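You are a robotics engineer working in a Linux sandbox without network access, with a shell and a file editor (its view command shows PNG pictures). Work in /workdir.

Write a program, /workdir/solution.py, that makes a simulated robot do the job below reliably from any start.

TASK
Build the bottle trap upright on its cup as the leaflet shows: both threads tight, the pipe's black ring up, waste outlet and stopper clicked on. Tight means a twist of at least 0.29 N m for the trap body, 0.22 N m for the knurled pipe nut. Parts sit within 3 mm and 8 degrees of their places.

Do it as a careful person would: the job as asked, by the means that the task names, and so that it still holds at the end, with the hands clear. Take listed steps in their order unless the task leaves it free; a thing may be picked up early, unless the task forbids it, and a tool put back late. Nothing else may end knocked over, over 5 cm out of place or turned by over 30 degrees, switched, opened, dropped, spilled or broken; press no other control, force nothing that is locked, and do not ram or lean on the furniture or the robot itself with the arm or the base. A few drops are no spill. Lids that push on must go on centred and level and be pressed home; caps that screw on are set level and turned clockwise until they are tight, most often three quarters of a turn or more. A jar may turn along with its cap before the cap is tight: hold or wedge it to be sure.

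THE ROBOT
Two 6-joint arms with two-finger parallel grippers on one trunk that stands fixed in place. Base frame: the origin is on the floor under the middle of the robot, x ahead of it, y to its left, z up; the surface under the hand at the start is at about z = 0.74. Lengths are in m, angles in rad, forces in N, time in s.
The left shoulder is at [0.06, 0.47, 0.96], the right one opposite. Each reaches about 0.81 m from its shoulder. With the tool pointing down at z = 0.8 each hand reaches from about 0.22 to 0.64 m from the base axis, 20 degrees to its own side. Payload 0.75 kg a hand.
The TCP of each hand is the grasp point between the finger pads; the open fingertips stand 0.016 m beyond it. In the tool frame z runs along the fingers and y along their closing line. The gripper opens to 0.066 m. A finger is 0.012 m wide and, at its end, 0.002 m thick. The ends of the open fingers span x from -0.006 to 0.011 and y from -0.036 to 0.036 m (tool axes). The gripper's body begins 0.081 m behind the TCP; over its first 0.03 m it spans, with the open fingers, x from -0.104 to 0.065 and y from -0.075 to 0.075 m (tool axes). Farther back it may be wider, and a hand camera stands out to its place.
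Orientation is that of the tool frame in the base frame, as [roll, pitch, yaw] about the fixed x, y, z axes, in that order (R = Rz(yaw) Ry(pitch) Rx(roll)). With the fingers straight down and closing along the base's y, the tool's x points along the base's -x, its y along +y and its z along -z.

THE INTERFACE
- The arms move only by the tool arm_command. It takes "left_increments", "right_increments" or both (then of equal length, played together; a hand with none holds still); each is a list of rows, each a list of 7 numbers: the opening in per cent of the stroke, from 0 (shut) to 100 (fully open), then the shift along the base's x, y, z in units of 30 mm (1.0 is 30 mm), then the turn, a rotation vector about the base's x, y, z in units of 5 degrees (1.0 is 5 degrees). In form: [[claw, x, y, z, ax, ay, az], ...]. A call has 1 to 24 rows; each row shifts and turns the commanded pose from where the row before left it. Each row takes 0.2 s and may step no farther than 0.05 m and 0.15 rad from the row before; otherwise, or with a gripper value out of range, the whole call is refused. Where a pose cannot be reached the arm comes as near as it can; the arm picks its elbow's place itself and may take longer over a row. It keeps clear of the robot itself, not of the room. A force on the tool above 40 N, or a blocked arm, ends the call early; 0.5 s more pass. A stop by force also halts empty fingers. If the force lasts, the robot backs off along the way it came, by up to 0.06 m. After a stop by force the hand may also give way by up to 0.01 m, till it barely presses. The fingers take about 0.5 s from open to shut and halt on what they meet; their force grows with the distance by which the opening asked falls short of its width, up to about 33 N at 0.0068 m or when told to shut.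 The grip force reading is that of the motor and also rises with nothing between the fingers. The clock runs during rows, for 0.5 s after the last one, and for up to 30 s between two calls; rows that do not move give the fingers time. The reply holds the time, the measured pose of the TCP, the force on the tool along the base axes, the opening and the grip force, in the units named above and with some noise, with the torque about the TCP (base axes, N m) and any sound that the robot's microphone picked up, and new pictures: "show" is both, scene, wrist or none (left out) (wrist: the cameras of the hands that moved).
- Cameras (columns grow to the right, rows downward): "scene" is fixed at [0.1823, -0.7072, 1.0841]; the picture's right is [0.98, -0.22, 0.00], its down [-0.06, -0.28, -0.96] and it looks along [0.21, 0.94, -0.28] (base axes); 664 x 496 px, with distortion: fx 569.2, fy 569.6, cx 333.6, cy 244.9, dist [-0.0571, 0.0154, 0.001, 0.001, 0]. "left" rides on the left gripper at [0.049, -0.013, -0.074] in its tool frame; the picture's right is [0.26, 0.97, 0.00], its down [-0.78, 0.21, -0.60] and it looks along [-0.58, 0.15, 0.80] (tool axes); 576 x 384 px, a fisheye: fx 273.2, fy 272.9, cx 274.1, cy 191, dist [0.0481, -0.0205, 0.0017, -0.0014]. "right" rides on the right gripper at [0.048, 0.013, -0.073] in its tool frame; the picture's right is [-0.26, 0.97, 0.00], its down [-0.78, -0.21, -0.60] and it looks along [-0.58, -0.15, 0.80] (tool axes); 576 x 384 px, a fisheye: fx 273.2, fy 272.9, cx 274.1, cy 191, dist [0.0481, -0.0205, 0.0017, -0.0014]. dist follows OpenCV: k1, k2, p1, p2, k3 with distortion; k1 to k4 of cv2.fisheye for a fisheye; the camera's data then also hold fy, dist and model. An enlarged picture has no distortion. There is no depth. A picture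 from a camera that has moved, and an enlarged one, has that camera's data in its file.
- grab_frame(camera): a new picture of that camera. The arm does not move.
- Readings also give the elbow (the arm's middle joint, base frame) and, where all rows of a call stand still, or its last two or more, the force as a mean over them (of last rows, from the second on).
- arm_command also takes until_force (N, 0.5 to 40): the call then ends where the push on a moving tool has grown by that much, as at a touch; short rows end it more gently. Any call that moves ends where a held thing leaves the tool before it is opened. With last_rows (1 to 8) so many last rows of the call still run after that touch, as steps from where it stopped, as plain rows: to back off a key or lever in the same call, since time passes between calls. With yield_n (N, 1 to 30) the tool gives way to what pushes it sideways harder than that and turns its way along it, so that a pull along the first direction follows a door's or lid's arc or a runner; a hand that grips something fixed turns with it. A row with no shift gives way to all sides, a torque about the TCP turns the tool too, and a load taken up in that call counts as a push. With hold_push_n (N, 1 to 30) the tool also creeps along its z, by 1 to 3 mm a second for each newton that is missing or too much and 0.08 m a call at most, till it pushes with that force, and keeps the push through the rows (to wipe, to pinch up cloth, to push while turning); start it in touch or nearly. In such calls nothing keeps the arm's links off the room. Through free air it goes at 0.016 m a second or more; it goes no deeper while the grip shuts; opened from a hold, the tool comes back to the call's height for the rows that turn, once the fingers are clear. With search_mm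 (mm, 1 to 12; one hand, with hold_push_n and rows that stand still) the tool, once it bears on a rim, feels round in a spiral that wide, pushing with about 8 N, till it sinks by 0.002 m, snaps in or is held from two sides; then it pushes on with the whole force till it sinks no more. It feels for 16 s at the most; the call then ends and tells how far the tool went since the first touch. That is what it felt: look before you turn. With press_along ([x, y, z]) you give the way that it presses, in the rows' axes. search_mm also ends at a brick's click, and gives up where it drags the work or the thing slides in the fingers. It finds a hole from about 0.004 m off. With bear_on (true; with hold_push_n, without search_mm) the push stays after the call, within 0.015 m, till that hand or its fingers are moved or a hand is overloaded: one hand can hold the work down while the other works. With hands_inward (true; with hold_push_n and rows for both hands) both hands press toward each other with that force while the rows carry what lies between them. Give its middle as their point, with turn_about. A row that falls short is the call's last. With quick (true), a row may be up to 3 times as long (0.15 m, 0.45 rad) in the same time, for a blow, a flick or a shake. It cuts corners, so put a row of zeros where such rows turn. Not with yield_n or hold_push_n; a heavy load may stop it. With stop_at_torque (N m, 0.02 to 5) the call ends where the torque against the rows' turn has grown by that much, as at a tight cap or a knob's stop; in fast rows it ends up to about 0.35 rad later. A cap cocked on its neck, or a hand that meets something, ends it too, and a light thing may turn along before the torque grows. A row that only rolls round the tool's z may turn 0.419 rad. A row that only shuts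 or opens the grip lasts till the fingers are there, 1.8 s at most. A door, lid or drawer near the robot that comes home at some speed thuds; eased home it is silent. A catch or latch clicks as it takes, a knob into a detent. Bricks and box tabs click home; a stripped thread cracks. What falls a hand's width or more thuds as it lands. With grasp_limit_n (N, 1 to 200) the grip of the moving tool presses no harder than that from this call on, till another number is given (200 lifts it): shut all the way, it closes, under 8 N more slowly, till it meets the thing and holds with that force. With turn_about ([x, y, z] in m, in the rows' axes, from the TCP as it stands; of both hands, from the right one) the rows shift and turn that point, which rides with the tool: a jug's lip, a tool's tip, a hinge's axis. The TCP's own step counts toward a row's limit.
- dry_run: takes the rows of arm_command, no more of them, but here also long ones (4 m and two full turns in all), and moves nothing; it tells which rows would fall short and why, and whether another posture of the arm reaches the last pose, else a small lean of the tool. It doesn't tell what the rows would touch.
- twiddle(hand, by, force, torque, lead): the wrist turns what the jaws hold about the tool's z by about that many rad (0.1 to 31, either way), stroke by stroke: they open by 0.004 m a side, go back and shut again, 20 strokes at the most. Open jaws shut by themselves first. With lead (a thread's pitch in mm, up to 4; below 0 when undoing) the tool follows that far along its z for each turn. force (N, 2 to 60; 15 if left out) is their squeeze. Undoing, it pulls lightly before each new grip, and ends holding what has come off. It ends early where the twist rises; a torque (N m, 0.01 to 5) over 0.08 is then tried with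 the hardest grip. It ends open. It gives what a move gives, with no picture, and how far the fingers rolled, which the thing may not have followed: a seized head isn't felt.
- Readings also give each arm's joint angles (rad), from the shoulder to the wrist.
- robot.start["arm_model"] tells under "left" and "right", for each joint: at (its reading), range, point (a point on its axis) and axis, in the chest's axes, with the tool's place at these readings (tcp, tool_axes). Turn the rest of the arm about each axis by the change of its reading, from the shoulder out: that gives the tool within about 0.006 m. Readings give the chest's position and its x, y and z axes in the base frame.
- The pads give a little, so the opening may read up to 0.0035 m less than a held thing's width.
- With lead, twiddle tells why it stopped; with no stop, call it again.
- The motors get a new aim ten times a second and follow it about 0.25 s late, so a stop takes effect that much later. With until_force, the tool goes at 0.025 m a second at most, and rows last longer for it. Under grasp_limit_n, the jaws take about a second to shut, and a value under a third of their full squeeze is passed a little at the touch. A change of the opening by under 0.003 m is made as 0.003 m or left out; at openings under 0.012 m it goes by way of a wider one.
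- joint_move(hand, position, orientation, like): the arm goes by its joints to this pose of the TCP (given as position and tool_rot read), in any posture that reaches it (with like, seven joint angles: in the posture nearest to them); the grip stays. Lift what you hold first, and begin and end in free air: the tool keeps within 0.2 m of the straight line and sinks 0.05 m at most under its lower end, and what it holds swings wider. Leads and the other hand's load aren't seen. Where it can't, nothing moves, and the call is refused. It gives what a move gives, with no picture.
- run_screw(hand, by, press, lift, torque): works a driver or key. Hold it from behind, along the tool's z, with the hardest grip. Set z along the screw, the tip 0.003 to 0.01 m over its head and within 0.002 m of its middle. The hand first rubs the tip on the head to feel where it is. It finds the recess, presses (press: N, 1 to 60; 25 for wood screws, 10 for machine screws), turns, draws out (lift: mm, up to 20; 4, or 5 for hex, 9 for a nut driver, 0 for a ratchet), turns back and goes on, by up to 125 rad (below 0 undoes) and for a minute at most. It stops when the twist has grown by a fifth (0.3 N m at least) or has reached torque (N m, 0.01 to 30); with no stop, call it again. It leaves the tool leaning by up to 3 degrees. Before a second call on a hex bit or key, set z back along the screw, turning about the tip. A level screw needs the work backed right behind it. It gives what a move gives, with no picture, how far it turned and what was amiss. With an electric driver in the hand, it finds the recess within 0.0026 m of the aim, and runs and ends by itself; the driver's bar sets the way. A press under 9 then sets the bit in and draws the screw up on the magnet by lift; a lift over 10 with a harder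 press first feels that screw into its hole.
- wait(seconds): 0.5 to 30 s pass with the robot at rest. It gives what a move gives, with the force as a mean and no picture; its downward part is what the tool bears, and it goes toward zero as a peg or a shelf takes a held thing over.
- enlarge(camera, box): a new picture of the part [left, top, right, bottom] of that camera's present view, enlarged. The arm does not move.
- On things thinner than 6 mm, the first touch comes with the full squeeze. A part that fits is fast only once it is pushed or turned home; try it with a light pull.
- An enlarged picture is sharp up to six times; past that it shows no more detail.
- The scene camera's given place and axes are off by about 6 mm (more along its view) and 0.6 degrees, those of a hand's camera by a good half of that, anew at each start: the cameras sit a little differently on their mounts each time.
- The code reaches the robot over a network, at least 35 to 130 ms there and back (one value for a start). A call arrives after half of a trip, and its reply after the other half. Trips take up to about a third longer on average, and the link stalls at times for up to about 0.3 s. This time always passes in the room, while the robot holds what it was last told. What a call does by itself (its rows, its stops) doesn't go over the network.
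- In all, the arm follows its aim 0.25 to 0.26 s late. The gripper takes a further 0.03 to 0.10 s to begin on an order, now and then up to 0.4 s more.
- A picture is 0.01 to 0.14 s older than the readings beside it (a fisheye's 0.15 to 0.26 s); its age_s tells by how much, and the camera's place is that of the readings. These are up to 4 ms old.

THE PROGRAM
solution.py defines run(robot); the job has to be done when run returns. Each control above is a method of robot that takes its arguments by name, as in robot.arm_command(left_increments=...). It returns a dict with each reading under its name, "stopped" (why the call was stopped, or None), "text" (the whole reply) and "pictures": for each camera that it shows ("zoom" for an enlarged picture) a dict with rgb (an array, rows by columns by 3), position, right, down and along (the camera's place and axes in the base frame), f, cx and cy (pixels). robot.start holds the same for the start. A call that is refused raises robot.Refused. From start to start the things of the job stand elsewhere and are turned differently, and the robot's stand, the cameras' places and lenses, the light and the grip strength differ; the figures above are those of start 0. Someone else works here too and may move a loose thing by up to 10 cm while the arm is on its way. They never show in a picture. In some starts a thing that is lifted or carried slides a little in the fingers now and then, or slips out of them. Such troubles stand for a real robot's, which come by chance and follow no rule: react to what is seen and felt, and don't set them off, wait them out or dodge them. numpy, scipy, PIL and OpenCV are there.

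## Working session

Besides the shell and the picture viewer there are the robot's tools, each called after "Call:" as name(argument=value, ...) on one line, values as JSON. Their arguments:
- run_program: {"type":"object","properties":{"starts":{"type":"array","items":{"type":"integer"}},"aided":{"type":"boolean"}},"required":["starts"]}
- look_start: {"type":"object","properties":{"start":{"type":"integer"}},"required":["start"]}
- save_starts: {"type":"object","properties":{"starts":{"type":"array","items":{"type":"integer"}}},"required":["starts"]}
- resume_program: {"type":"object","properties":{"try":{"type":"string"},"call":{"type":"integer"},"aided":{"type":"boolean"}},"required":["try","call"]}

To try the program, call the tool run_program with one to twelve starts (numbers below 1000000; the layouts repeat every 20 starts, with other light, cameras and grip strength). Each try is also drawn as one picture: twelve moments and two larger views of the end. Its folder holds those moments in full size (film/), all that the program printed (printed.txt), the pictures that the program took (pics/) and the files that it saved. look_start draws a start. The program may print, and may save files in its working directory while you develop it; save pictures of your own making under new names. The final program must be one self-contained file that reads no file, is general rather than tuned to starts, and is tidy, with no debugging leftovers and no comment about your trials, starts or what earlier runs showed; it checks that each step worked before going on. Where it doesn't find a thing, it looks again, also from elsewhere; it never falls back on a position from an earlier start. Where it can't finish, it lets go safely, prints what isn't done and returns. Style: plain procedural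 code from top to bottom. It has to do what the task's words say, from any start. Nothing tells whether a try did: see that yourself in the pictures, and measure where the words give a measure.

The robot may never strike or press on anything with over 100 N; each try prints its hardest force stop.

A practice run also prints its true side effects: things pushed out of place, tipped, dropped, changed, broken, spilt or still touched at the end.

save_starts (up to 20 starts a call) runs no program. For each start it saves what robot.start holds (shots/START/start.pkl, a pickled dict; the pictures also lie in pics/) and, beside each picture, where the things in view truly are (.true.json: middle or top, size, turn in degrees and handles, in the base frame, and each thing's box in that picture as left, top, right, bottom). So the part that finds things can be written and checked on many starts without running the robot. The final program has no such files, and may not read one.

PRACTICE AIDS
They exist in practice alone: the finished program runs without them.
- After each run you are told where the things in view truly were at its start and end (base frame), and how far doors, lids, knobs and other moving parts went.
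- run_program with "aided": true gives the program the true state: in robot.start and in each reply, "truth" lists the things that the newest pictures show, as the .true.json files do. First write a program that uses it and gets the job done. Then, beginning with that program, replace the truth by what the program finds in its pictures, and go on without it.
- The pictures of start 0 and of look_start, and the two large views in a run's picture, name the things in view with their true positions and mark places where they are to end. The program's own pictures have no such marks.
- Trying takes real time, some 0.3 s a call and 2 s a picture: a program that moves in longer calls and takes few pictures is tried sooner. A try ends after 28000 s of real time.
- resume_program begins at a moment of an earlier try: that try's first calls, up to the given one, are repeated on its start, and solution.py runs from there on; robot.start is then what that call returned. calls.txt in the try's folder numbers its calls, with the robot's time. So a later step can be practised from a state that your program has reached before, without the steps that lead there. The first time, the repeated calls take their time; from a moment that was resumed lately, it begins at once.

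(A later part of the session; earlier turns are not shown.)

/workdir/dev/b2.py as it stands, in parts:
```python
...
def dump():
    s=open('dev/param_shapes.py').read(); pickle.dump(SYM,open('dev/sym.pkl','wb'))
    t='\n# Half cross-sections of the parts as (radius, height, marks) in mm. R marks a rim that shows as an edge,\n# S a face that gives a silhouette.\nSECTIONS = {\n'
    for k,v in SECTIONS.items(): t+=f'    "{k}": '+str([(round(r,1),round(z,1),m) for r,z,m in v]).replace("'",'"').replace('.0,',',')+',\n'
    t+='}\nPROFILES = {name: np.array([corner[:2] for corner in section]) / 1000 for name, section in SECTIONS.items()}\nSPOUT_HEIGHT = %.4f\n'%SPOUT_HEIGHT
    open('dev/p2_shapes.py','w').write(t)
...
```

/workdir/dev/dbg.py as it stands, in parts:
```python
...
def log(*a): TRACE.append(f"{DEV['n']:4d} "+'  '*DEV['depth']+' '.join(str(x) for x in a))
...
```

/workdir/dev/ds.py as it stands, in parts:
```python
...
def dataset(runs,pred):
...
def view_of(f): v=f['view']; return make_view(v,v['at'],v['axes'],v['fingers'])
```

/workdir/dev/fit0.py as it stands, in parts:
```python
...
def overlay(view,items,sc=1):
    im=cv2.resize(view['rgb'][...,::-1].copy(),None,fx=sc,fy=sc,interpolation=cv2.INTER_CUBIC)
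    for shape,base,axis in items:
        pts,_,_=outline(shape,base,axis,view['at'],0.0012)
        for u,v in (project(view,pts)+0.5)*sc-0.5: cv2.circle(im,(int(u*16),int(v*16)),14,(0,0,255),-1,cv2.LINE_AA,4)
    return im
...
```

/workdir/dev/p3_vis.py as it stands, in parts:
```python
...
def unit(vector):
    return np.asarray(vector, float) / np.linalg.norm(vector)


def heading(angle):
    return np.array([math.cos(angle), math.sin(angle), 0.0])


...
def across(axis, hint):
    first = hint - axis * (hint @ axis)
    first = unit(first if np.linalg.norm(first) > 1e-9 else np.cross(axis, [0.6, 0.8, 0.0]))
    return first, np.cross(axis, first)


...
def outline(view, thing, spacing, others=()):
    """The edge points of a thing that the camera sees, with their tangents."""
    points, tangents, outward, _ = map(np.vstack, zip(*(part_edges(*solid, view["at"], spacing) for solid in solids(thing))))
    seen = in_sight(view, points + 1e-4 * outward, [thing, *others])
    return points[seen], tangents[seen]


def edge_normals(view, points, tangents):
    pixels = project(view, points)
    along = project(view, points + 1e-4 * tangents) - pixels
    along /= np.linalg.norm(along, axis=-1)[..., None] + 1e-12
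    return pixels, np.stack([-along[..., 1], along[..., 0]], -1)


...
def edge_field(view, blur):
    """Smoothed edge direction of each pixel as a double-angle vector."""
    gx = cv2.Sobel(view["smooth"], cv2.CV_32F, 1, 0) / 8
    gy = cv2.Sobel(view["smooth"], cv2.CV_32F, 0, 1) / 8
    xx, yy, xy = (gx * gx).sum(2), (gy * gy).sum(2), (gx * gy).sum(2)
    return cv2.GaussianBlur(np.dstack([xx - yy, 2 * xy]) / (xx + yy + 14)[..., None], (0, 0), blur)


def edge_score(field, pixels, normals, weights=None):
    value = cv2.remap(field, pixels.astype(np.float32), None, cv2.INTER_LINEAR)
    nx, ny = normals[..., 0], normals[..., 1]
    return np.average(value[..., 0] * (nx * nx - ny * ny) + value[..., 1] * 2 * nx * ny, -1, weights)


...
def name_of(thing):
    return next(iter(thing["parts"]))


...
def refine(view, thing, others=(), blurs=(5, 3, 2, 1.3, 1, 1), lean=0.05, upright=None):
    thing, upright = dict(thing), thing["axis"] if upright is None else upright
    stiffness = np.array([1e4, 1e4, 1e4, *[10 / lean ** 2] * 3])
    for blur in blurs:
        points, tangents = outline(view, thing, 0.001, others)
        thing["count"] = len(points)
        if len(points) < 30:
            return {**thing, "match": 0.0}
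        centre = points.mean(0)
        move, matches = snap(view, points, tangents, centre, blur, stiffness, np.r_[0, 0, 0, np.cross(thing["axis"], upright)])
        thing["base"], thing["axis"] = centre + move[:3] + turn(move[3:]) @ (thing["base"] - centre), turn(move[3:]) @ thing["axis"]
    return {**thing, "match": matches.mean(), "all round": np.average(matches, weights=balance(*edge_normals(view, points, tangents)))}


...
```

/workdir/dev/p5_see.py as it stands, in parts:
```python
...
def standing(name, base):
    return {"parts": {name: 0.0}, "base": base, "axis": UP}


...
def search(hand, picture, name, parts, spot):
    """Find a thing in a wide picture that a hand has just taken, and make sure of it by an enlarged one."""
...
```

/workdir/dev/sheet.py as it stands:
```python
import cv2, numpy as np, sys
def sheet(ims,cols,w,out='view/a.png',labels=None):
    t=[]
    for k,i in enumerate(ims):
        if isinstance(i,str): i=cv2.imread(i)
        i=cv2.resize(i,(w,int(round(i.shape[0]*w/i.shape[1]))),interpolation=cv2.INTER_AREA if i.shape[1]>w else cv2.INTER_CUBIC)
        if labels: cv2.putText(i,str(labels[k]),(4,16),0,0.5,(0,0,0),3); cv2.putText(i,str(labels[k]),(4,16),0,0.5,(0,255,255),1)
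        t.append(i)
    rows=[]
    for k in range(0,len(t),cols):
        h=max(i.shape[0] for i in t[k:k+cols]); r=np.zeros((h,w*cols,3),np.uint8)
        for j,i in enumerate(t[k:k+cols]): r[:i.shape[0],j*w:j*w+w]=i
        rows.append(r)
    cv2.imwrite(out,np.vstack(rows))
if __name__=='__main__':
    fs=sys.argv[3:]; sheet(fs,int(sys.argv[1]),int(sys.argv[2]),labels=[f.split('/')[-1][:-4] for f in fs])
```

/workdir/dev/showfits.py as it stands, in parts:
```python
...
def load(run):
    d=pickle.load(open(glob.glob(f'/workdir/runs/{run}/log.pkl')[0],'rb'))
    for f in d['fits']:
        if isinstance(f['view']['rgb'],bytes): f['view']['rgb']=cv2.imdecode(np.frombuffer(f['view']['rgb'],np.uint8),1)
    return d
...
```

View /workdir/view/a.png

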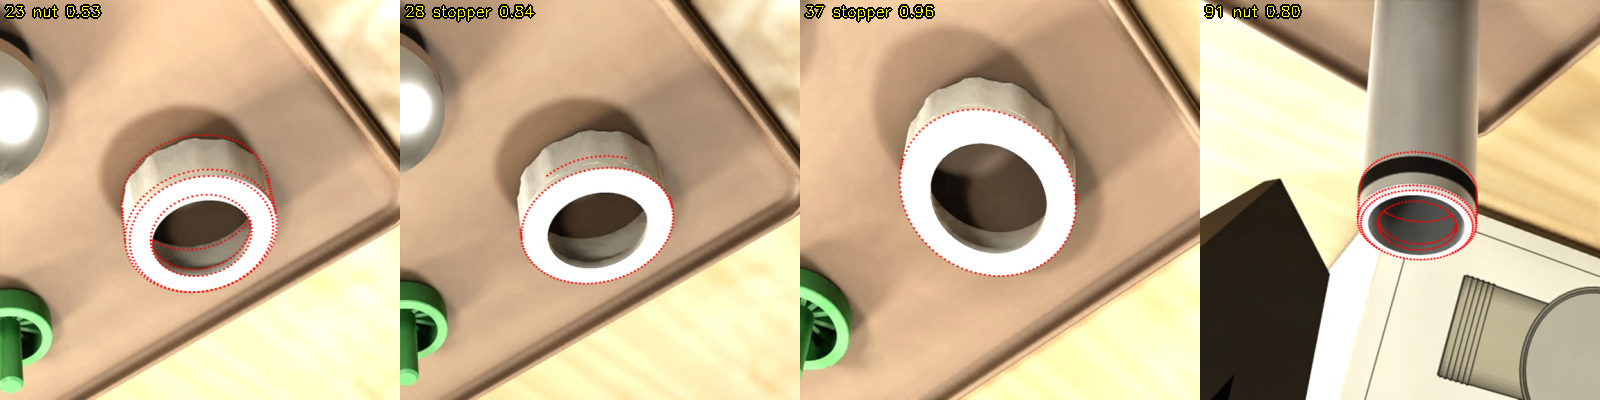

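```bash
cd /workdir && cat dev/lib.py; cat dev/ds.py | head -40; cat dev/ed.py; ls runs | tail -50 | tr '\n' ' '; du -sh runs
```

```text
# dev loader: exec this to get the program's functions plus helpers
import sys,pickle,json,os,glob; sys.path.insert(0,'/workdir/dev')
from sheet import sheet
from param_shapes import SYM,TRUE,FIXED
NAME={v:k for k,v in TRUE.items()}
for f in ('p1_geo','p2_shapes','p3_vis'):
    if os.path.exists(f'/workdir/dev/{f}.py'): exec(open(f'/workdir/dev/{f}.py').read())
np.set_printoptions(precision=2, suppress=True, linewidth=220)
def nominal(h):
    s=-1 if h=='left' else 1
    return np.array([48.4,12.8*s,-74.1])/1e3,nearest_rotation(np.array([[-0.2555*s,0.9667,0],[-0.776,-0.2055*s,-0.596],[-0.5765,-0.1525*s,0.803]]).T)
def overlay(view,things,sc=1,crop=None):
    im=cv2.resize(view['rgb'][...,::-1].copy(),None,fx=sc,fy=sc,interpolation=cv2.INTER_CUBIC); allp=[]
    for k,t in enumerate(things):
        pts,_=outline(view,t,0.0015,[o for o in things if o is not t]); px=(project(view,pts)+0.5)*sc-0.5; allp.append(px)
        for u,v in px: cv2.circle(im,(int(u*16),int(v*16)),14,[(0,0,255),(0,200,0),(255,0,255)][k%3],-1,cv2.LINE_AA,4)
    if crop and len(px:=np.vstack(allp)):
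        c=(px.min(0)+px.max(0))/2; r=int((px.max(0)-px.min(0)).max()/2+12*sc); im=cv2.getRectSubPix(im,(2*r,2*r),(float(c[0]),float(c[1])))
    return im
def pose_of(r,h): return np.array(r[h+'_position']),Rotation.from_euler('xyz',r[h+'_tool_rot']).as_matrix()
def hand_view(pic,r,h,eye):
    p,R=pose_of(r,h); g=r[h+'_finger_gap']
    return make_view(pic,p+R@eye,R@nominal(h)[1],[(p+R[:,1]*s*g/2,R*[1,s,1]) for s in (-1,1)])
exec(open('/workdir/dev/showfits.py').read().split("if __name__")[0])
def dataset(runs,pred):
    out=[]
    for r in runs:
        d=load(r); T={}; TT={}
        for l in d['log']:
            for t in l['r'].get('truth') or []: T[NAME.get(t['name'],t['name'])]={**t,'n':l['n']}
            TT[l['n']]=dict(T)
        seen=set()
        for f in d['fits']:
            if pred(f) and f['n'] not in seen:
                seen.add(f['n']); f['truth']=TT[f['n']]; f['run']=r; out.append(f)
    return out
def view_of(f): v=f['view']; return make_view(v,v['at'],v['axes'],v['fingers'])
def sub(f,a,b,n=1):
    f='/workdir/dev/'+{'1':'p1_geo','2':'p2_shapes','3':'p3_vis','4':'p4_mot','5':'p5_see','6':'p6_job','d':'dbg'}.get(str(f),str(f))+'.py'
    s=open(f).read(); assert s.count(a)>=1,(f,a); assert n==0 or s.count(a)==n,(f,a,s.count(a)); open(f,'w').write(s.replace(a,b))
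def redef(f,name,new):
    import re
    f='/workdir/dev/'+{'1':'p1_geo','2':'p2_shapes','3':'p3_vis','4':'p4_mot','5':'p5_see','6':'p6_job','d':'dbg'}.get(str(f),str(f))+'.py'
    s=open(f).read(); a=s.index(f'\ndef {name}(')+1; m=re.search(r'\n\n\n(?=\S)',s[a:]); b=a+m.start()+1 if m else len(s)
    open(f,'w').write(s[:a]+new.strip('\n')+'\n'+s[b:] if new.strip() else s[:a].rstrip('\n')+'\n'+s[b:])
033_start5 033_start8 034_start20 034_start21 034_start22 034_start23 034_start24 034_start26 034_start27 034_start28 034_start29 034_start31 034_start32 034_start34 035_start34 036_start34 037_start0 037_start1 037_start11 037_start2 037_start3 037_start4 037_start6 037_start7 038_start45 038_start46 038_start48 038_start50 038_start51 038_start53 038_start54 038_start55 038_start56 038_start57 038_start58 038_start59 039_start2 040_start2 041_start60 041_start61 041_start62 041_start63 041_start64 041_start65 041_start66 041_start67 041_start68 041_start69 041_start70 041_start72 5.5G	runs
```

```bash
cd /workdir && cat dev/showfits.py; cat > dev/x27.py <<'EOF'
import re,glob,numpy as np
rows=[]
for f in sorted(glob.glob('/workdir/runs/0[34]*/trace.txt')):
    insurvey=False
    for l in open(f):
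        if '> survey' in l: insurvey=True
        if '< survey' in l: insurvey=False
        m=re.search(r'^ *(\d+) +fit (\w+) base \[([^\]]+)\] moved \[([^\]]+)\] axis (\[[^\]]+\]|\S+) m ([\d.]+).*\[\w+ \[([^\]]+)\] yaw',l)
        if m and insurvey:
            b,mv,t=(np.array(m[k].split(),float) for k in (3,4,7))
            rows.append((f.split('/')[3],int(m[1]),m[2],float(m[6]),np.linalg.norm((b-t)[:2]),b[2]-t[2],mv[2]))
import collections
for n in sorted({r[2] for r in rows}):
    tr=[r for r in rows if r[2]==n and r[4]<35]; fa=[r for r in rows if r[2]==n and r[4]>=35 and r[3]>0.55]
    m=np.array([r[3] for r in tr]); dz=np.array([r[6] for r in tr if r[3]>0.55])
    print(n,len(tr),'match pct',np.percentile(m,[0,2,10,50]).round(2),'dz',np.percentile(dz,[0,1,50,99,100]).round(1))
    print('   low true',[(r[0][:3]+'_'+r[0][9:],r[1],r[3]) for r in tr if r[3]<0.66][:14])
    print('   false',[(r[0][:3]+'_'+r[0][9:],r[1],r[3],r[6]) for r in fa][:10])
EOF
python3 dev/x27.py
```

```text
exec(open('/workdir/dev/lib.py').read())
def load(run):
    d=pickle.load(open(glob.glob(f'/workdir/runs/{run}/log.pkl')[0],'rb'))
    for f in d['fits']:
        if isinstance(f['view']['rgb'],bytes): f['view']['rgb']=cv2.imdecode(np.frombuffer(f['view']['rgb'],np.uint8),1)
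    return d
if __name__=='__main__':
    # showfits.py RUNGLOB cols n1 n2 lo-hi ...
    d=load(sys.argv[1]); cols=int(sys.argv[2]); G={}; R=[[int(x) for x in a.split('-')] for a in sys.argv[3:]]
    for f in d['fits']:
        if any(r[0]<=f['n']<=r[-1] for r in R): G.setdefault(f['n'],{})[tuple(f['thing']['parts'])]=f
    sheet([overlay(next(iter(g.values()))['view'],[f['thing'] for f in g.values()]) for g in G.values()],cols,min(480,1600//cols),labels=[f"{n} "+' '.join(f"{list(f['thing']['parts'])[-1]} {f['thing']['match']:.2f}" for f in g.values()) for n,g in G.items()])
body 142 match pct [0.32 0.46 0.51 0.74] dz [-8.7 -8.6  0.3  6.8  7.1]
   low true [('030_0', 10, 0.44), ('030_2', 10, 0.52), ('030_3', 10, 0.49), ('030_6', 10, 0.51), ('030_7', 11, 0.32), ('030_9', 10, 0.52), ('032_14', 11, 0.62), ('032_15', 10, 0.64), ('032_17', 10, 0.46), ('032_6', 10, 0.49), ('033_0', 7, 0.45), ('033_2', 7, 0.51), ('033_8', 8, 0.64), ('034_26', 7, 0.49)]
   false [('030_8', 8, 0.64, np.float64(-7.1)), ('034_34', 7, 0.56, np.float64(23.0))]
cup 223 match pct [0.7  0.77 0.8  0.84] dz [-7.4 -4.5 -0.5  2.4  4.3]
   low true []
   false [('030_1', 20, 0.58, np.float64(-2.9)), ('030_11', 22, 0.56, np.float64(-3.4)), ('030_13', 17, 0.56, np.float64(1.4)), ('030_7', 17, 0.59, np.float64(-4.3)), ('030_8', 7, 0.59, np.float64(-26.1)), ('030_8', 15, 0.57, np.float64(-4.8)), ('030_9', 17, 0.57, np.float64(4.5)), ('032_14', 7, 0.61, np.float64(-25.3)), ('032_17', 8, 0.57, np.float64(14.1)), ('032_18', 8, 0.59, np.float64(-23.9))]
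nut 139 match pct [0.53 0.7  0.75 0.81] dz [-2.  -1.8  0.4  2.9  4.3]
   low true [('037_3', 30, 0.65), ('041_72', 23, 0.53), ('041_72', 72, 0.54)]
   false [('030_8', 7, 0.57, np.float64(1.5)), ('041_72', 91, 0.8, np.float64(-48.8))]
outlet 160 match pct [0.7  0.79 0.85 0.88] dz [-3.1 -2.9 -0.5  2.1  3.6]
   low true []
   false []
pipe 142 match pct [0.7  0.74 0.78 0.85] dz [-17.   -7.8  -0.1   1.9   2.1]
   low true []
   false []
seal 160 match pct [0.78 0.79 0.81 0.85] dz [-3.4 -2.7 -0.2  5.1  5.3]
   low true []
   false [('030_8', 17, 0.63, np.float64(-21.1)), ('030_8', 22, 0.63, np.float64(-16.7)), ('030_8', 23, 0.97, np.float64(-23.2)), ('030_8', 28, 0.61, np.float64(-20.0)), ('030_8', 32, 0.97, np.float64(-24.1)), ('034_34', 16, 0.6, np.float64(-20.6)), ('034_34', 17, 0.66, np.float64(-23.7)), ('034_34', 33, 0.61, np.float64(-19.5))]
sieve 162 match pct [0.77 0.79 0.83 0.86] dz [-23.2 -20.3   0.6  18.8  19.8]
   low true []
   false []
stopper 145 match pct [0.38 0.47 0.68 0.89] dz [-20.1 -15.4   0.4   8.5  23.5]
   low true [('030_11', 39, 0.41), ('032_11', 39, 0.38), ('034_20', 31, 0.53), ('034_22', 32, 0.5), ('034_27', 236, 0.65), ('037_11', 38, 0.51), ('038_46', 25, 0.63), ('038_48', 32, 0.5), ('038_51', 40, 0.47), ('038_54', 27, 0.5), ('038_54', 36, 0.45), ('038_57', 33, 0.64), ('041_66', 24, 0.64)]
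   false [('030_1', 34, 0.77, np.float64(-20.6)), ('038_54', 37, 0.68, np.float64(-32.4)), ('041_66', 34, 0.69, np.float64(-29.2)), ('041_72', 28, 0.84, np.float64(-17.2)), ('041_72', 37, 0.96, np.float64(-1.6)), ('041_72', 79, 0.83, np.float64(-17.0)), ('041_72', 88, 0.98, np.float64(-1.0))]
washer 165 match pct [0.81 0.83 0.86 0.89] dz [-19.4  -6.5  -0.3   6.4   8.6]
   low true []
   false [('030_8', 9, 0.88, np.float64(5.2))]
```

```bash
cd /workdir && cat >> dev/x27.py <<'EOF'
print()
for n in sorted({r[2] for r in rows}):
    tr=[r for r in rows if r[2]==n and r[4]<35 and r[3]>0.6]
    dz=np.array([r[5] for r in tr]); print(n,'z err',np.percentile(dz,[0,1,5,50,95,99,100]).round(1),[(r[0][:3]+'_'+r[0][9:],r[1],r[3],round(r[5])) for r in tr if abs(r[5])>10])
EOF
python3 dev/x27.py | tail -9
cat > dev/x28.py <<'EOF'
exec(open('/workdir/dev/ds.py').read())
L=[('034_start20',31),('034_start22',32),('038_start46',25),('038_start48',32),('038_start51',40),('038_start54',27),('038_start54',36),('038_start57',33),('041_start66',24),('038_start54',37),('041_start66',34),('037_start11',38)]
ims=[];lab=[]
for r,n in L:
    f=[f for f in load(r)['fits'] if f['n']==n][-1]; ims.append(overlay(f['view'],[f['thing']])); lab.append(f"{r} {n} {f['thing']['match']:.2f} z{f['thing']['base'][2]*1e3:.0f}")
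sheet(ims,6,270,labels=lab)
EOF
python3 dev/x28.py
```

```text
body z err [-8.7 -8.6 -6.3  0.3  5.9  6.8  7.1] []
cup z err [-7.4 -4.5 -3.3 -1.   0.7  1.2  4.3] []
nut z err [-2.  -1.5 -1.1  0.6  2.4  2.9  4.3] []
outlet z err [-2.8 -2.7 -2.3 -0.5  1.3  2.1  3.6] []
pipe z err [-16.9  -7.2  -1.7  -0.1   0.9   1.3   1.9] [('038_51', 39, 0.71, -11), ('038_54', 35, 0.78, -17)]
seal z err [-2.  -1.9 -1.3  0.3  2.4  5.1  5.3] []
sieve z err [-23.2 -20.3 -11.7   0.2  13.   18.8  19.8] [('030_1', 24, 0.85, -23), ('030_11', 26, 0.82, 15), ('030_2', 24, 0.84, -11), ('030_9', 24, 0.81, -11), ('032_11', 26, 0.85, 18), ('032_15', 21, 0.87, 16), ('032_8', 24, 0.86, 11), ('033_1', 21, 0.88, -20), ('033_8', 22, 0.86, 11), ('034_21', 22, 0.87, -19), ('034_22', 21, 0.87, -12), ('034_26', 20, 0.86, 10), ('034_28', 21, 0.86, 14), ('034_29', 21, 0.85, -14), ('034_31', 25, 0.88, 20), ('037_1', 22, 0.89, -20), ('037_11', 25, 0.85, 18), ('037_2', 21, 0.87, -11), ('038_48', 22, 0.89, 13), ('038_51', 27, 0.85, 20), ('038_55', 22, 0.86, 14), ('041_61', 21, 0.88, -19), ('041_62', 22, 0.83, -14), ('041_66', 20, 0.84, 11), ('041_68', 21, 0.87, 13), ('041_69', 22, 0.86, -14)]
stopper z err [-18.1 -15.4  -2.1   0.8   2.5   2.9  25.5] [('034_27', 236, 0.65, 26), ('037_3', 26, 0.67, -11), ('038_46', 25, 0.63, -16), ('038_46', 43, 0.69, -14), ('038_57', 33, 0.64, -18), ('041_66', 24, 0.64, -13)]
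washer z err [-19.4  -8.3  -4.4   0.    5.3   6.4   8.6] [('034_34', 8, 0.88, -19), ('034_34', 15, 0.91, -12)]
```

View /workdir/view/a.png

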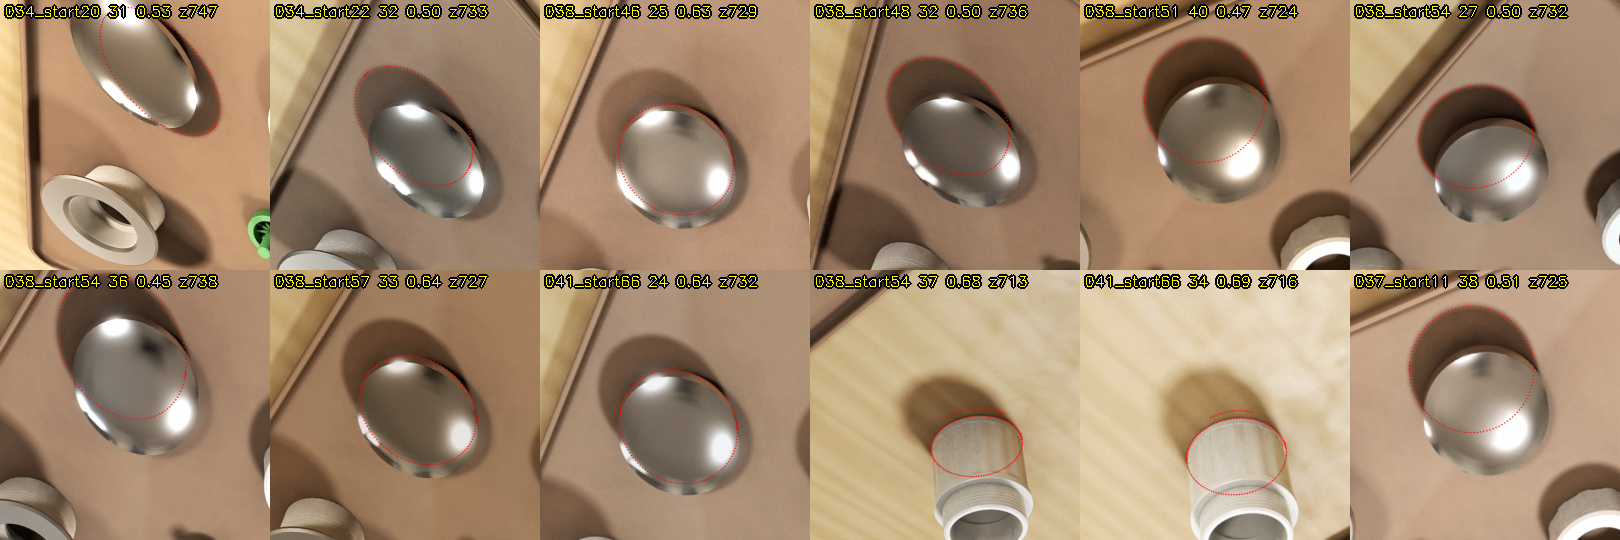

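```bash
cd /workdir && cat > dev/x29.py <<'EOF'
exec(open('/workdir/dev/ds.py').read())
# dataset of single standing-part fits with wide span whose guess is near the truth
runs=[os.path.basename(r) for r in sorted(glob.glob('/workdir/runs/0[34][0-9]_*')) if os.path.exists(r+'/log.pkl') and os.path.basename(r)[:3] in ('032','034','037','038','041')]
out=[]
for r in runs:
    for f in dataset([r],lambda f: len(f['guess']['parts'])==1 and name_of(f['guess']) in ('stopper','nut','body','outlet','cup') and len(f['a'])==3 and f['a'][0]>=0.02 and f['guess']['axis'][2]>0.999):
        n=name_of(f['guess']); t=f['truth'].get(n)
        if t is None or t['tilt']>3: continue
        f['true']=np.array([*t['centre'][:2],t['foot_top_z'][0]])-heading(np.radians(t['yaw']))*0.0135*(n=='body'); del f['truth']
        f['view']['rgb']=cv2.imencode('.jpg',f['view']['rgb'],[1,95])[1].tobytes()
        out.append(f)
pickle.dump(out,open('/workdir/dev/standing.pkl','wb'))
print(Counter((name_of(f['guess']),np.linalg.norm((f['guess']['base']-f['true'])[:2])<0.035) for f in out))
EOF
time python3 dev/x29.py
```

```text
Counter({('cup', np.True_): 193, ('outlet', np.True_): 145, ('nut', np.True_): 135, ('body', np.True_): 133, ('stopper', np.True_): 131, ('body', np.False_): 119, ('cup', np.False_): 86, ('nut', np.False_): 41, ('stopper', np.False_): 35, ('outlet', np.False_): 6})
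real	0m24.668s
user	0m20.429s
sys	0m4.074s
```

```bash
cd /workdir && cat > dev/x30.py <<'EOF'
exec(open('/workdir/dev/ds.py').read())
import time
D=pickle.load(open('/workdir/dev/standing.pkl','rb')); half=int(sys.argv[1])
def fitB(view, thing, others=(), span=0.012, depth=0.012, lean=0.05):
    thing={**thing,"spout":None}
    points, tangents = outline(view, thing, 0.003, others)
    if len(points) < 10: return []
    ray = points.mean(0) - view["at"]
    e1, e2 = across(unit(ray), view["axes"][:, 0])
    field = edge_field(view, max(1, 0.0006 * view["f"] / np.linalg.norm(ray)))
    grid = np.arange(-span, span + 1e-9, 0.001)
    plane = (grid[:, None, None] * e1 + grid[:, None] * e2).reshape(-1, 3)
    starts = []
    for deep in np.linspace(-depth, depth, 2 * math.ceil(depth / 0.004) + 1):
        shifts = plane + deep * unit(ray)
        scores = edge_score(field, *edge_normals(view, points + shifts[:, None], tangents))
        for k in range(2):
            b=scores.argmax(); starts.append((scores[b], shifts[b], k, deep)); scores=np.where(np.linalg.norm(plane-plane[b],axis=1)<0.005,-9,scores)
    res=[]
    for s,shift,k,deep in sorted(starts,key=lambda s:-s[0]):
        if k==0 or abs(deep)<0.009:
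            r=refine(view, {**thing, "base": thing["base"] + shift}, others, lean=lean); res.append(dict(s=s,k=k,deep=deep,shift=shift,base=r['base'],axis=r['axis'],match=r['match'],ar=r.get('all round',0),count=r['count']))
    return res
out=[]
for i,f in enumerate(D):
    n=name_of(f['guess'])
    if i%2!=half or n in('outlet','cup') : continue
    f['view']['rgb']=cv2.imdecode(np.frombuffer(f['view']['rgb'],np.uint8),1); v=view_of(f)
    out.append(dict(i=i,run=f['run'],n=f['n'],name=n,true=f['true'],guess=f['guess']['base'],old=(f['thing']['base'],f['thing']['match']),res=fitB(v,f['guess'],f['others'],*f['a'])))
    del f['view']
pickle.dump(out,open(f'/workdir/dev/x30_{half}.pkl','wb'))
EOF
export OMP_NUM_THREADS=1 OPENBLAS_NUM_THREADS=1; time (python3 dev/x30.py 0 & python3 dev/x30.py 1; wait)
```

```text
real	6m38.926s
user	12m25.519s
sys	0m31.374s
```

```bash
cd /workdir && cat > dev/x31.py <<'EOF'
import pickle,numpy as np
from collections import Counter
R=pickle.load(open('/workdir/dev/x30_0.pkl','rb'))+pickle.load(open('/workdir/dev/x30_1.pkl','rb'))
TH={'body':0.55,'nut':0.65,'stopper':0.65}
def A(res): return [r for r in res if r['k']==0][:4]
def near(res): return [r for r in res if r['k']==0 and abs(r['deep'])<0.0045]
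V={'A':A,'A+near':lambda res:A(res)+near(res),'all0':lambda res:[r for r in res if r['k']==0],'all':lambda res:res,'top8':lambda res:res[:8],'near2':lambda res:[r for r in res if abs(r['deep'])<0.0045]}
for name in TH:
  for vn,v in V.items():
    for zt in (1,0.011):
      c=Counter(); bad=[]
      for r in R:
        if r['name']!=name: continue
        real=np.linalg.norm((r['guess']-r['true'])[:2])<0.035
        ok=[x for x in v(r['res']) if x['match']>TH[name] and abs(x['base'][2]-0.745)<zt]
        b=max(ok,key=lambda x:x['match'],default=None)
        if real:
            k='miss' if b is None else 'good' if abs(b['base'][2]-r['true'][2])<0.009 else 'off'
        else: k='-' if b is None else 'good2' if np.linalg.norm((b['base']-r['true'])[:2])<0.035 else 'FALSE'
        c[k]+=1
        if k in('miss','off','FALSE'): bad.append(f"{k[0]}{r['run'][1:3]}_{r['run'][9:]}:{r['n']}")
      print(name,vn,zt,dict(sorted(c.items())),' '.join(bad[:9]) if zt<1 else '')
EOF
python3 dev/x31.py
```

```text
body A 1 {'-': 118, 'FALSE': 1, 'good': 124, 'miss': 9} 
body A 0.011 {'-': 119, 'good': 124, 'miss': 9} m34_26:7 m34_28:8 m37_6:7 m38_55:7 m34_31:21 m37_2:7 m38_46:7 m41_62:7 m41_66:7
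body A+near 1 {'-': 118, 'FALSE': 1, 'good': 129, 'miss': 4} 
body A+near 0.011 {'-': 119, 'good': 129, 'miss': 4} m34_28:8 m37_6:7 m34_31:21 m41_66:7
body all0 1 {'-': 118, 'FALSE': 1, 'good': 131, 'miss': 2} 
body all0 0.011 {'-': 119, 'good': 131, 'miss': 2} m34_28:8 m34_31:21
body all 1 {'-': 118, 'FALSE': 1, 'good': 131, 'miss': 2} 
body all 0.011 {'-': 119, 'good': 131, 'miss': 2} m34_28:8 m34_31:21
body top8 1 {'-': 118, 'FALSE': 1, 'good': 129, 'miss': 4} 
body top8 0.011 {'-': 119, 'good': 129, 'miss': 4} m34_28:8 m37_6:7 m34_31:21 m41_66:7
body near2 1 {'-': 119, 'good': 129, 'miss': 4} 
body near2 0.011 {'-': 119, 'good': 129, 'miss': 4} m34_28:8 m37_6:7 m34_31:21 m41_66:7
nut A 1 {'-': 39, 'FALSE': 2, 'good': 133, 'miss': 2} 
nut A 0.011 {'-': 41, 'good': 133, 'miss': 2} m41_72:23 m41_72:72
nut A+near 1 {'-': 39, 'FALSE': 2, 'good': 133, 'miss': 2} 
nut A+near 0.011 {'-': 41, 'good': 133, 'miss': 2} m41_72:23 m41_72:72
nut all0 1 {'-': 39, 'FALSE': 2, 'good': 134, 'miss': 1} 
nut all0 0.011 {'-': 41, 'good': 134, 'miss': 1} m41_72:72
nut all 1 {'-': 39, 'FALSE': 2, 'good': 134, 'miss': 1} 
nut all 0.011 {'-': 41, 'good': 134, 'miss': 1} m41_72:72
nut top8 1 {'-': 39, 'FALSE': 2, 'good': 133, 'miss': 2} 
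nut top8 0.011 {'-': 41, 'good': 133, 'miss': 2} m41_72:23 m41_72:72
nut near2 1 {'-': 41, 'good': 133, 'miss': 2} 
nut near2 0.011 {'-': 41, 'good': 133, 'miss': 2} m41_72:23 m41_72:72
stopper A 1 {'-': 29, 'FALSE': 6, 'good': 118, 'miss': 12, 'off': 1} 
stopper A 0.011 {'-': 35, 'good': 118, 'miss': 13} m34_20:31 m34_27:236 m38_48:32 m38_51:40 m38_54:27 m38_57:33 m41_66:24 m34_22:32 m37_11:38
stopper A+near 1 {'-': 29, 'FALSE': 6, 'good': 122, 'miss': 9} 
stopper A+near 0.011 {'-': 35, 'good': 122, 'miss': 9} m34_20:31 m38_48:32 m38_51:40 m38_54:27 m38_57:33 m41_66:24 m34_22:32 m37_11:38 m38_54:36
stopper all0 1 {'-': 29, 'FALSE': 6, 'good': 123, 'miss': 7, 'off': 1} 
stopper all0 0.011 {'-': 35, 'good': 123, 'miss': 8} m34_20:31 m38_48:32 m38_51:40 m38_54:27 m38_57:33 m41_66:24 m37_11:38 m38_54:36
stopper all 1 {'-': 28, 'FALSE': 7, 'good': 131} 
stopper all 0.011 {'-': 35, 'good': 131} 
stopper top8 1 {'-': 29, 'FALSE': 6, 'good': 128, 'miss': 3} 
stopper top8 0.011 {'-': 35, 'good': 128, 'miss': 3} m34_20:31 m38_51:40 m41_66:24
stopper near2 1 {'-': 30, 'FALSE': 5, 'good': 131} 
stopper near2 0.011 {'-': 35, 'good': 131} 
```

```bash
cd /workdir && cat >> dev/x31.py <<'EOF'
for r in R:
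    if r['run']=='041_start72' and r['name']=='nut' and r['n'] in(23,72):
        for x in sorted(r['res'],key=lambda x:-x['match'])[:5]: print(r['n'],x['k'],round(x['deep'],3),(x['base']*1e3).round(1),np.degrees(x['axis'][:2]).round(1),round(x['match'],2),round(x['ar'],2))
print(sorted(round(max(x['match'] for x in r['res']),2) for r in R if r['name']=='nut' and np.linalg.norm((r['guess']-r['true'])[:2])<0.035)[:10])
for n in TH: print(n,'false',sorted(round(max([x['match'] for x in r['res'] if abs(x['base'][2]-0.745)<0.011]+[0]),2) for r in R if r['name']==n and np.linalg.norm((r['guess']-r['true'])[:2])>0.035)[-8:], 'true',sorted(round(max([x['match'] for x in r['res'] if abs(x['base'][2]-0.745)<0.011]+[0]),2) for r in R if r['name']==n and np.linalg.norm((r['guess']-r['true'])[:2])<0.035)[:8])
EOF
python3 dev/x31.py | tail -14
```

```text
23 0 0.018 [327.9 -51.1 747.9] [ 0.2 -0.2] 0.68 0.67
23 0 0.022 [327.9 -51.1 747.9] [ 0.2 -0.2] 0.68 0.67
23 0 -0.022 [328.5 -50.1 746.8] [-1.8 -4.2] 0.53 0.53
23 0 -0.018 [328.5 -50.1 746.8] [-1.8 -4.2] 0.53 0.53
23 0 0.0 [328.5 -50.1 746.9] [-1.8 -4.1] 0.53 0.53
72 0 0.007 [329.7 -49.4 745.7] [-1.9 -3.9] 0.53 0.53
72 0 -0.011 [329.7 -49.4 745.7] [-1.9 -3.9] 0.53 0.53
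72 0 0.015 [329.7 -49.4 745.7] [-1.9 -3.9] 0.53 0.53
72 0 0.011 [329.8 -49.4 745.7] [-1.9 -3.9] 0.53 0.53
72 0 0.0 [329.7 -49.4 745.7] [-1.9 -3.9] 0.53 0.53
[np.float64(0.53), np.float64(0.65), np.float64(0.68), np.float64(0.7), np.float64(0.71), np.float64(0.71), np.float64(0.72), np.float64(0.73), np.float64(0.74), np.float64(0.74)]
body false [np.float64(0.49), np.float64(0.49), np.float64(0.49), np.float64(0.49), np.float64(0.5), np.float64(0.51), np.float64(0.52), np.float64(0.55)] true [np.float64(0.48), np.float64(0.55), np.float64(0.55), np.float64(0.58), np.float64(0.58), np.float64(0.59), np.float64(0.59), np.float64(0.59)]
nut false [np.float64(0.38), np.float64(0.39), np.float64(0.39), np.float64(0.39), np.float64(0.4), np.float64(0.41), np.float64(0.41), np.float64(0.43)] true [np.float64(0.53), np.float64(0.65), np.float64(0.68), np.float64(0.7), np.float64(0.71), np.float64(0.71), np.float64(0.72), np.float64(0.73)]
stopper false [np.float64(0.46), np.float64(0.48), np.float64(0.49), np.float64(0.52), np.float64(0.52), np.float64(0.53), np.float64(0.58), np.float64(0.61)] true [np.float64(0.72), np.float64(0.78), np.float64(0.78), np.float64(0.78), np.float64(0.79), np.float64(0.79), np.float64(0.8), np.float64(0.8)]
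```

```bash
cd /workdir && cat > dev/x32.py <<'EOF'
import re,glob,numpy as np
rows=[];G=[]
for f in sorted(glob.glob('/workdir/runs/03[48]*/trace.txt')+glob.glob('/workdir/runs/041*/trace.txt')):
    ing=False; step=''
    for l in open(f):
        m=re.match(r' *\d+ > (\w+\(\w*)',l)
        if m: step=m[1]
        if '> gauge' in l: ing=True; cur=[]
        if '< gauge' in l or 'EXC' in l: ing=False
        m=re.search(r'^ *(\d+) +fit ([\w+]+) base \[([^\]]+)\] moved \[([^\]]+)\] axis (\[[^\]]+\]|\S+) m ([\d.]+)',l)
        if m and ing:
            b,mv=(np.array(m[k].split(),float) for k in (3,4))
            rows.append((f.split('/')[3],int(m[1]),m[2],float(m[6]),b[2],mv,step))
lo=[r for r in rows if r[2].startswith('cup') and r[3]>0.45]
z=np.array([r[4]-740 for r in lo]); print(len(z),np.percentile(z,[0,.1,1,5,50,95,99,99.9,100]).round(1))
for r in lo:
    if abs(r[4]-740)>5.5: print(r[0],r[1],r[2],r[3],round(r[4]-740,1),r[5],r[6])
EOF
python3 dev/x32.py | head -60
```

```text
2411 [-9.1 -6.7 -1.6 -1.   0.   1.   4.3  8.  18.4]
034_start20 103 cup+seal 0.63 6.2 [0.1 0.9 4.7] add(body
034_start21 106 cup+seal 0.56 -6.6 [ 0.1  0.4 -6.8] add(body
034_start22 103 cup+seal 0.58 6.7 [0.5 1.2 5.5] add(body
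034_start26 121 cup+seal 0.63 6.0 [-0.2  1.1  5.3] add(body
034_start29 103 cup+seal 0.6 -8.6 [-0.3 -0.7 -7.7] add(body
034_start31 572 cup+sieve 0.86 14.8 [ 4.9 11.6 14.9] add(stopper
034_start32 111 cup+seal 0.63 5.9 [-0.2  0.2  5.6] add(body
038_start50 105 cup+seal 0.58 6.9 [-0.6 -0.4  5.7] add(body
038_start51 113 cup+seal 0.61 7.3 [-0.5 -0.1  7. ] add(body
038_start59 139 cup+seal 0.63 6.8 [0.8 0.1 6.8] add(body
041_start60 105 cup+seal 0.64 5.6 [-0.4  0.6  4.8] add(body
041_start61 115 cup+seal 0.58 -5.9 [ 1.1 -0.2 -5.7] add(body
041_start62 116 cup+seal 0.62 8.5 [ 2.3 -3.2  7.4] add(body
041_start64 103 cup+seal 0.7 -6.7 [ 0.3  0.1 -5. ] add(body
041_start68 103 cup+seal 0.6 -9.1 [ 0.9 -1.1 -9.5] add(body
041_start68 190 cup+seal 0.5 18.4 [ 0.6 -1.8 -6.4] add(body
041_start70 108 cup+seal 0.65 5.8 [-1.4 -0.1  4.7] add(body
```

```bash
cd /workdir && cat > dev/x33.py <<'EOF'
import pickle,glob,os,sys,numpy as np
for r in sorted(glob.glob('/workdir/runs/'+sys.argv[1])):
    if not os.path.exists(r+'/log.pkl'): continue
    d=pickle.load(open(r+'/log.pkl','rb')); L=d['log']; last={}; ev=[]
    for l in L:
        if l['r'].get('stopped') and 'left the tool' in l['r']['stopped']:
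            h='left' if 'left hand' in l['r']['stopped'] else 'right'; ev.append(f"{l['n']}:DROP@{(np.array(l['r'][h+'_position'])*1e3).round().astype(int).tolist()}")
        for t in l['r'].get('truth') or []:
            c=np.array(t['centre']); n=t['name']
            if n in last:
                c0,n0=last[n]; dd=np.linalg.norm((c-c0)[:2])
                held=any(np.linalg.norm(np.array(l['r'].get(h+'_position',[0,0,0]))-c)<0.075 for h in('left','right')) if 'left_position' in l['r'] else False
                if dd>0.015 and c[2]<0.80 and c0[2]<0.80 and not held: ev.append(f"{l['n']}:{n.split()[-1]} {(c0[:2]*1e3).round().astype(int).tolist()}->{(c[:2]*1e3).round().astype(int).tolist()}"+(f"T{t['tilt']}" if t['tilt']>3 else ''))
            last[n]=(c,l['n'])
    print(os.path.basename(r),' | '.join(ev).replace(', ',','))
EOF
python3 dev/x33.py '0[34][0281]_*' | cut -c1-260 | head -70; python3 dev/x33.py '034_*' | cut -c1-260
```

```text
030_start0 
030_start1 253:cup [356,198]->[319,153]
030_start10 
030_start11 
030_start13 
030_start2 
030_start3 256:cup [316,104]->[323,71]
030_start4 249:cup [312,127]->[319,75]
030_start6 112:DROP@[444,314,903]
030_start7 225:cup [312,156]->[319,113]
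030_start8 
030_start9 
031_start6 
032_start11 102:body [468,469]->[480,418] | 179:washer [362,511]->[369,548] | 179:tray [393,467]->[408,514]
032_start12 
032_start14 249:cup [367,122]->[316,95]
032_start15 231:cup [352,99]->[325,76]
032_start16 
032_start17 99:body [470,420]->[461,449] | 260:cup [338,165]->[324,93]
032_start18 
032_start19 
032_start25 
032_start4 
032_start6 441:DROP@[407,-208,915] | 441:outlet [411,-208]->[480,-133]T171
032_start8 
038_start45 
038_start46 
038_start48 
038_start50 
038_start51 
038_start53 72:DROP@[425,324,796]
038_start54 47:cup [417,163]->[431,222] | 78:DROP@[303,414,796] | 245:cup [360,115]->[318,99]
038_start55 220:cup [365,104]->[326,74]
038_start56 65:DROP@[328,132,839] | 65:seal [276,261]->[290,136] | 441:DROP@[417,-194,907]
038_start57 220:cup [321,154]->[327,89]
038_start58 244:cup [379,103]->[320,76]
038_start59 74:DROP@[344,100,836] | 74:seal [334,289]->[298,143]T180 | 455:outlet [439,-210]->[477,-151] | 539:DROP@[341,-212,792]
040_start2 
041_start60 
041_start61 232:cup [366,196]->[320,156] | 427:outlet [401,-40]->[443,-5]
041_start62 43:cup [438,161]->[486,191]
041_start63 242:cup [334,111]->[324,70]
041_start64 219:cup [321,139]->[323,79] | 269:DROP@[372,381,944] | 269:washer [376,440]->[351,415]
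041_start65 
041_start66 206:cup [333,58]->[442,82]
041_start67 51:cup [458,254]->[530,220] | 66:DROP@[383,167,830] | 66:cup [530,220]->[435,191] | 261:cup [314,158]->[319,119]
041_start68 
041_start69 
041_start70 390:outlet [470,-53]->[521,-42]
041_start72 
034_start20 
034_start21 217:cup [356,199]->[321,157] | 506:stopper [306,-31]->[394,-43]
034_start22 
034_start23 227:cup [333,107]->[324,73]
034_start24 216:cup [320,144]->[321,78]
034_start26 93:body [453,313]->[375,280]
034_start27 
034_start28 252:DROP@[372,458,886] | 252:washer [368,442]->[404,424]
034_start29 
034_start31 48:cup [405,213]->[451,159]
034_start32 237:cup [328,95]->[318,76]
034_start34 
```

```bash
cd /workdir && cat dev/x13.py; cat dev/sim.py | head -50; cat dev/e24.py; cat dev/e26.py
```

```text
# offline: pinch and setting plans for fallen parts
exec(open('/workdir/dev/lib.py').read()); exec(open('/workdir/dev/sim.py').read()); exec(open('/workdir/dev/p6_job.py').read())
import time; rng=np.random.default_rng(int(sys.argv[1])); ORDER=['cup','seal','body','pipe','washer','nut','outlet','sieve','stopper']
def setup(k,name):
    sim_start(k); L,S=layout(k); things.clear(); things.update(L); attempts.clear()
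    state['trays']=[(np.r_[S[n]['centre'][:2],TRAY_RIM],np.array([heading(np.radians(S[n]['yaw'])+np.pi/2),heading(np.radians(S[n]['yaw']))])) for n in('brown trap tray','brown waste tray')]
    state['homes']={n:t['base'] for n,t in L.items()}
    if name!='cup':
        site=choose_site(()); on=ORDER[:ORDER.index(name)]
        for n in on: things.pop(n,None)
        things['cup']={'parts':{n:0 if n=='cup' else FITS_AT[n]['home'] for n in on},'base':site,'axis':UP}
    return L
if len(sys.argv)<3: print('max reach',{n:round(max(reach(GRIPS[n]['hand'],setup(k,'cup')[n]['base']) for k in range(20) if n in layout(k)[0]),3) for n in GRIPS})
for name in PINCHES:
  for tilt in RESTS[name]:
    out=[]
    for trial in range(6):
        k=int(rng.integers(20)); L=setup(k,name)
        if name not in L: continue
        P=[p for p in rest_poses({name:0.}) if abs(np.degrees(np.arccos(np.clip(p['axis'][2],-1,1)))-tilt)<1]; things.pop(name)
        while True:
            s=rng.random(); c=L[name]['base']*(1-s)+np.array([0.34,0.12,0])*s+rng.normal(0,0.05,3); p=P[rng.integers(len(P))]; p={**p,'base':p['base']+c*[1,1,0]}
            if c[0]>0.24 and clearance(np.array([middle_of(p)]),things.values())>0.04: break
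        things[name]=p; s=''
        try:
            for it in range(4):
                hand,grip,tool,q=best_pinch(name); t=things.pop(name); at=pinch_place(t,grip['height'],tool)-tool@PINCH_POINT
                arms[hand]['grip']=grip; arms[hand]['held']=placed(t,-tool.T@at,tool.T); spot,tool2,q2=setting_pose(hand); t=placed(arms[hand]['held'],TCP,tool2); arms[hand]['held']=None
                T=np.degrees(np.arccos(min(1,t['axis'][2]))); s+=f"{hand[0]}{np.degrees(np.arccos(-tool[2,2])):.0f}>{T:.0f} "
                if T<15 or (name=='stopper' and T<80) or (name=='nut' and T<65): break
                P2=min([p for p in rest_poses({name:0.}) if 0.9>p['axis'][2]>-0.3],key=lambda p:-p['axis']@t['axis']); things[name]={**P2,'base':P2['base']+spot*[1,1,0]}
        except LookupError as e: s+='FAIL '+str(e)[-22:]+f' {(c[:2]*1e3).round()}'
        out.append(s)
    print(name,tilt,' | '.join(out),flush=True)
# offline kinematics: exec after lib.py
import types
for f in ('p4_mot','p5_see'): exec(open(f'/workdir/dev/{f}.py').read())
def sim_start(k):
    s=pickle.load(open(f'/workdir/shots/{k}/start.pkl','rb')); state.update(robot=types.SimpleNamespace(start=s),reading=s,lenses={h:s['pictures'][h] for h in HANDS})
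    for h in HANDS: set_up_arm(h)
def layout(k):
    S=pickle.load(open(glob.glob(f'/workdir/runs/02[56]_start{k}/survey.pkl')[0],'rb'))[-1]['truth']; out={}
    for n in TRUE:
        if TRUE[n] not in S: continue
        t=S[TRUE[n]]; y=np.radians(t['yaw']); s=np.array([np.cos(y),np.sin(y),0]); out[n]=dict(parts={n:0.},base=np.array([*t['centre'][:2],t['foot_top_z'][0]])-s*0.0135*(n=='body'),axis=UP,spout=s)
    return out,S

def drop(name,rng):
    hand=GRIPS[name]['hand']
    achieve(lambda: (name in things and take(name)) or True)
    held=arms[hand]['held']; want=np.radians(rng.choice([0,50,90,130,130] if name in PINCHES else [0,40])); home=state['homes'][name]
    for k in range(200):
        s=rng.random(); c=home*(1-s)+np.array([0.36,0.14,0.74])*s+rng.normal(0,0.03,3)*[1,1,0]
        tool=pitched(turn(UP*rng.uniform(-3.1,3.1))@outward(hand,c),rng.uniform(-1.6,1.9))
        if abs(np.arccos(np.clip(tool[2]@held['axis'],-1,1))-want)>0.2+k*0.003: continue
        pts=hand_points(hand)@tool.T; at=c-middle_of(placed(held,TCP,tool))*[1,1,0]; at[2]=TABLE+max(0.035-pts[:,2].min(),0.1)
        q=posture(hand,TCP,at,tool)
        if q is not None and c[0]>0.3 and clearance(at+pts,things.values())>0.03 and clearance(c[None]+UP*0.02,things.values())>0.05: break
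    log('DROP',name,np.degrees(want),at*1e3); park(other(hand)); swing(hand,q)
    lost=release(hand); fallen.add(name); missing[name]=lost; arms[hand]['opening']=WIDE
    call('wait',seconds=2); checkpoint('dropped_'+name)
def regain(name):
    if missing: recover()
    log('FOUND',name,things[name]['base']*1e3,things[name]['axis'],truth_of(name))
    stand_up(name); log('STANDS',name,truth_of(name)); return True
traced('drop'); traced('regain')
def main(robot):
    set_up(robot); achieve(survey); achieve(shift_trap,())
    rng=np.random.default_rng(int(abs(robot.start['left_position'][0]*1e4+robot.start['right_position'][1]*1e7)))
    for name in rng.permutation(['body','pipe','nut','outlet','sieve','stopper'])[:4]:
        name=str(name)
        try: drop(name,rng); achieve(regain,name)
        except LookupError as e:
            log('FAILED',name,e); print('failed',name); missing.clear()
            for h in HANDS:
                if arms[h]['held']: release(h)
    clear_hands()
def main(robot):
    restore(robot); name=next(n for n in GRIPS if n not in things); fallen.add(name)
    missing[name]=standing(name,pose(GRIPS[name]['hand'])[0]*[1,1,0]+UP*TABLE)
    recover(); log('FOUND',name,things[name]['base']*1e3,things[name]['axis'],truth_of(name))
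    achieve(lambda: stand_up(name) or True); log('STANDS',name,truth_of(name)); clear_hands()
```

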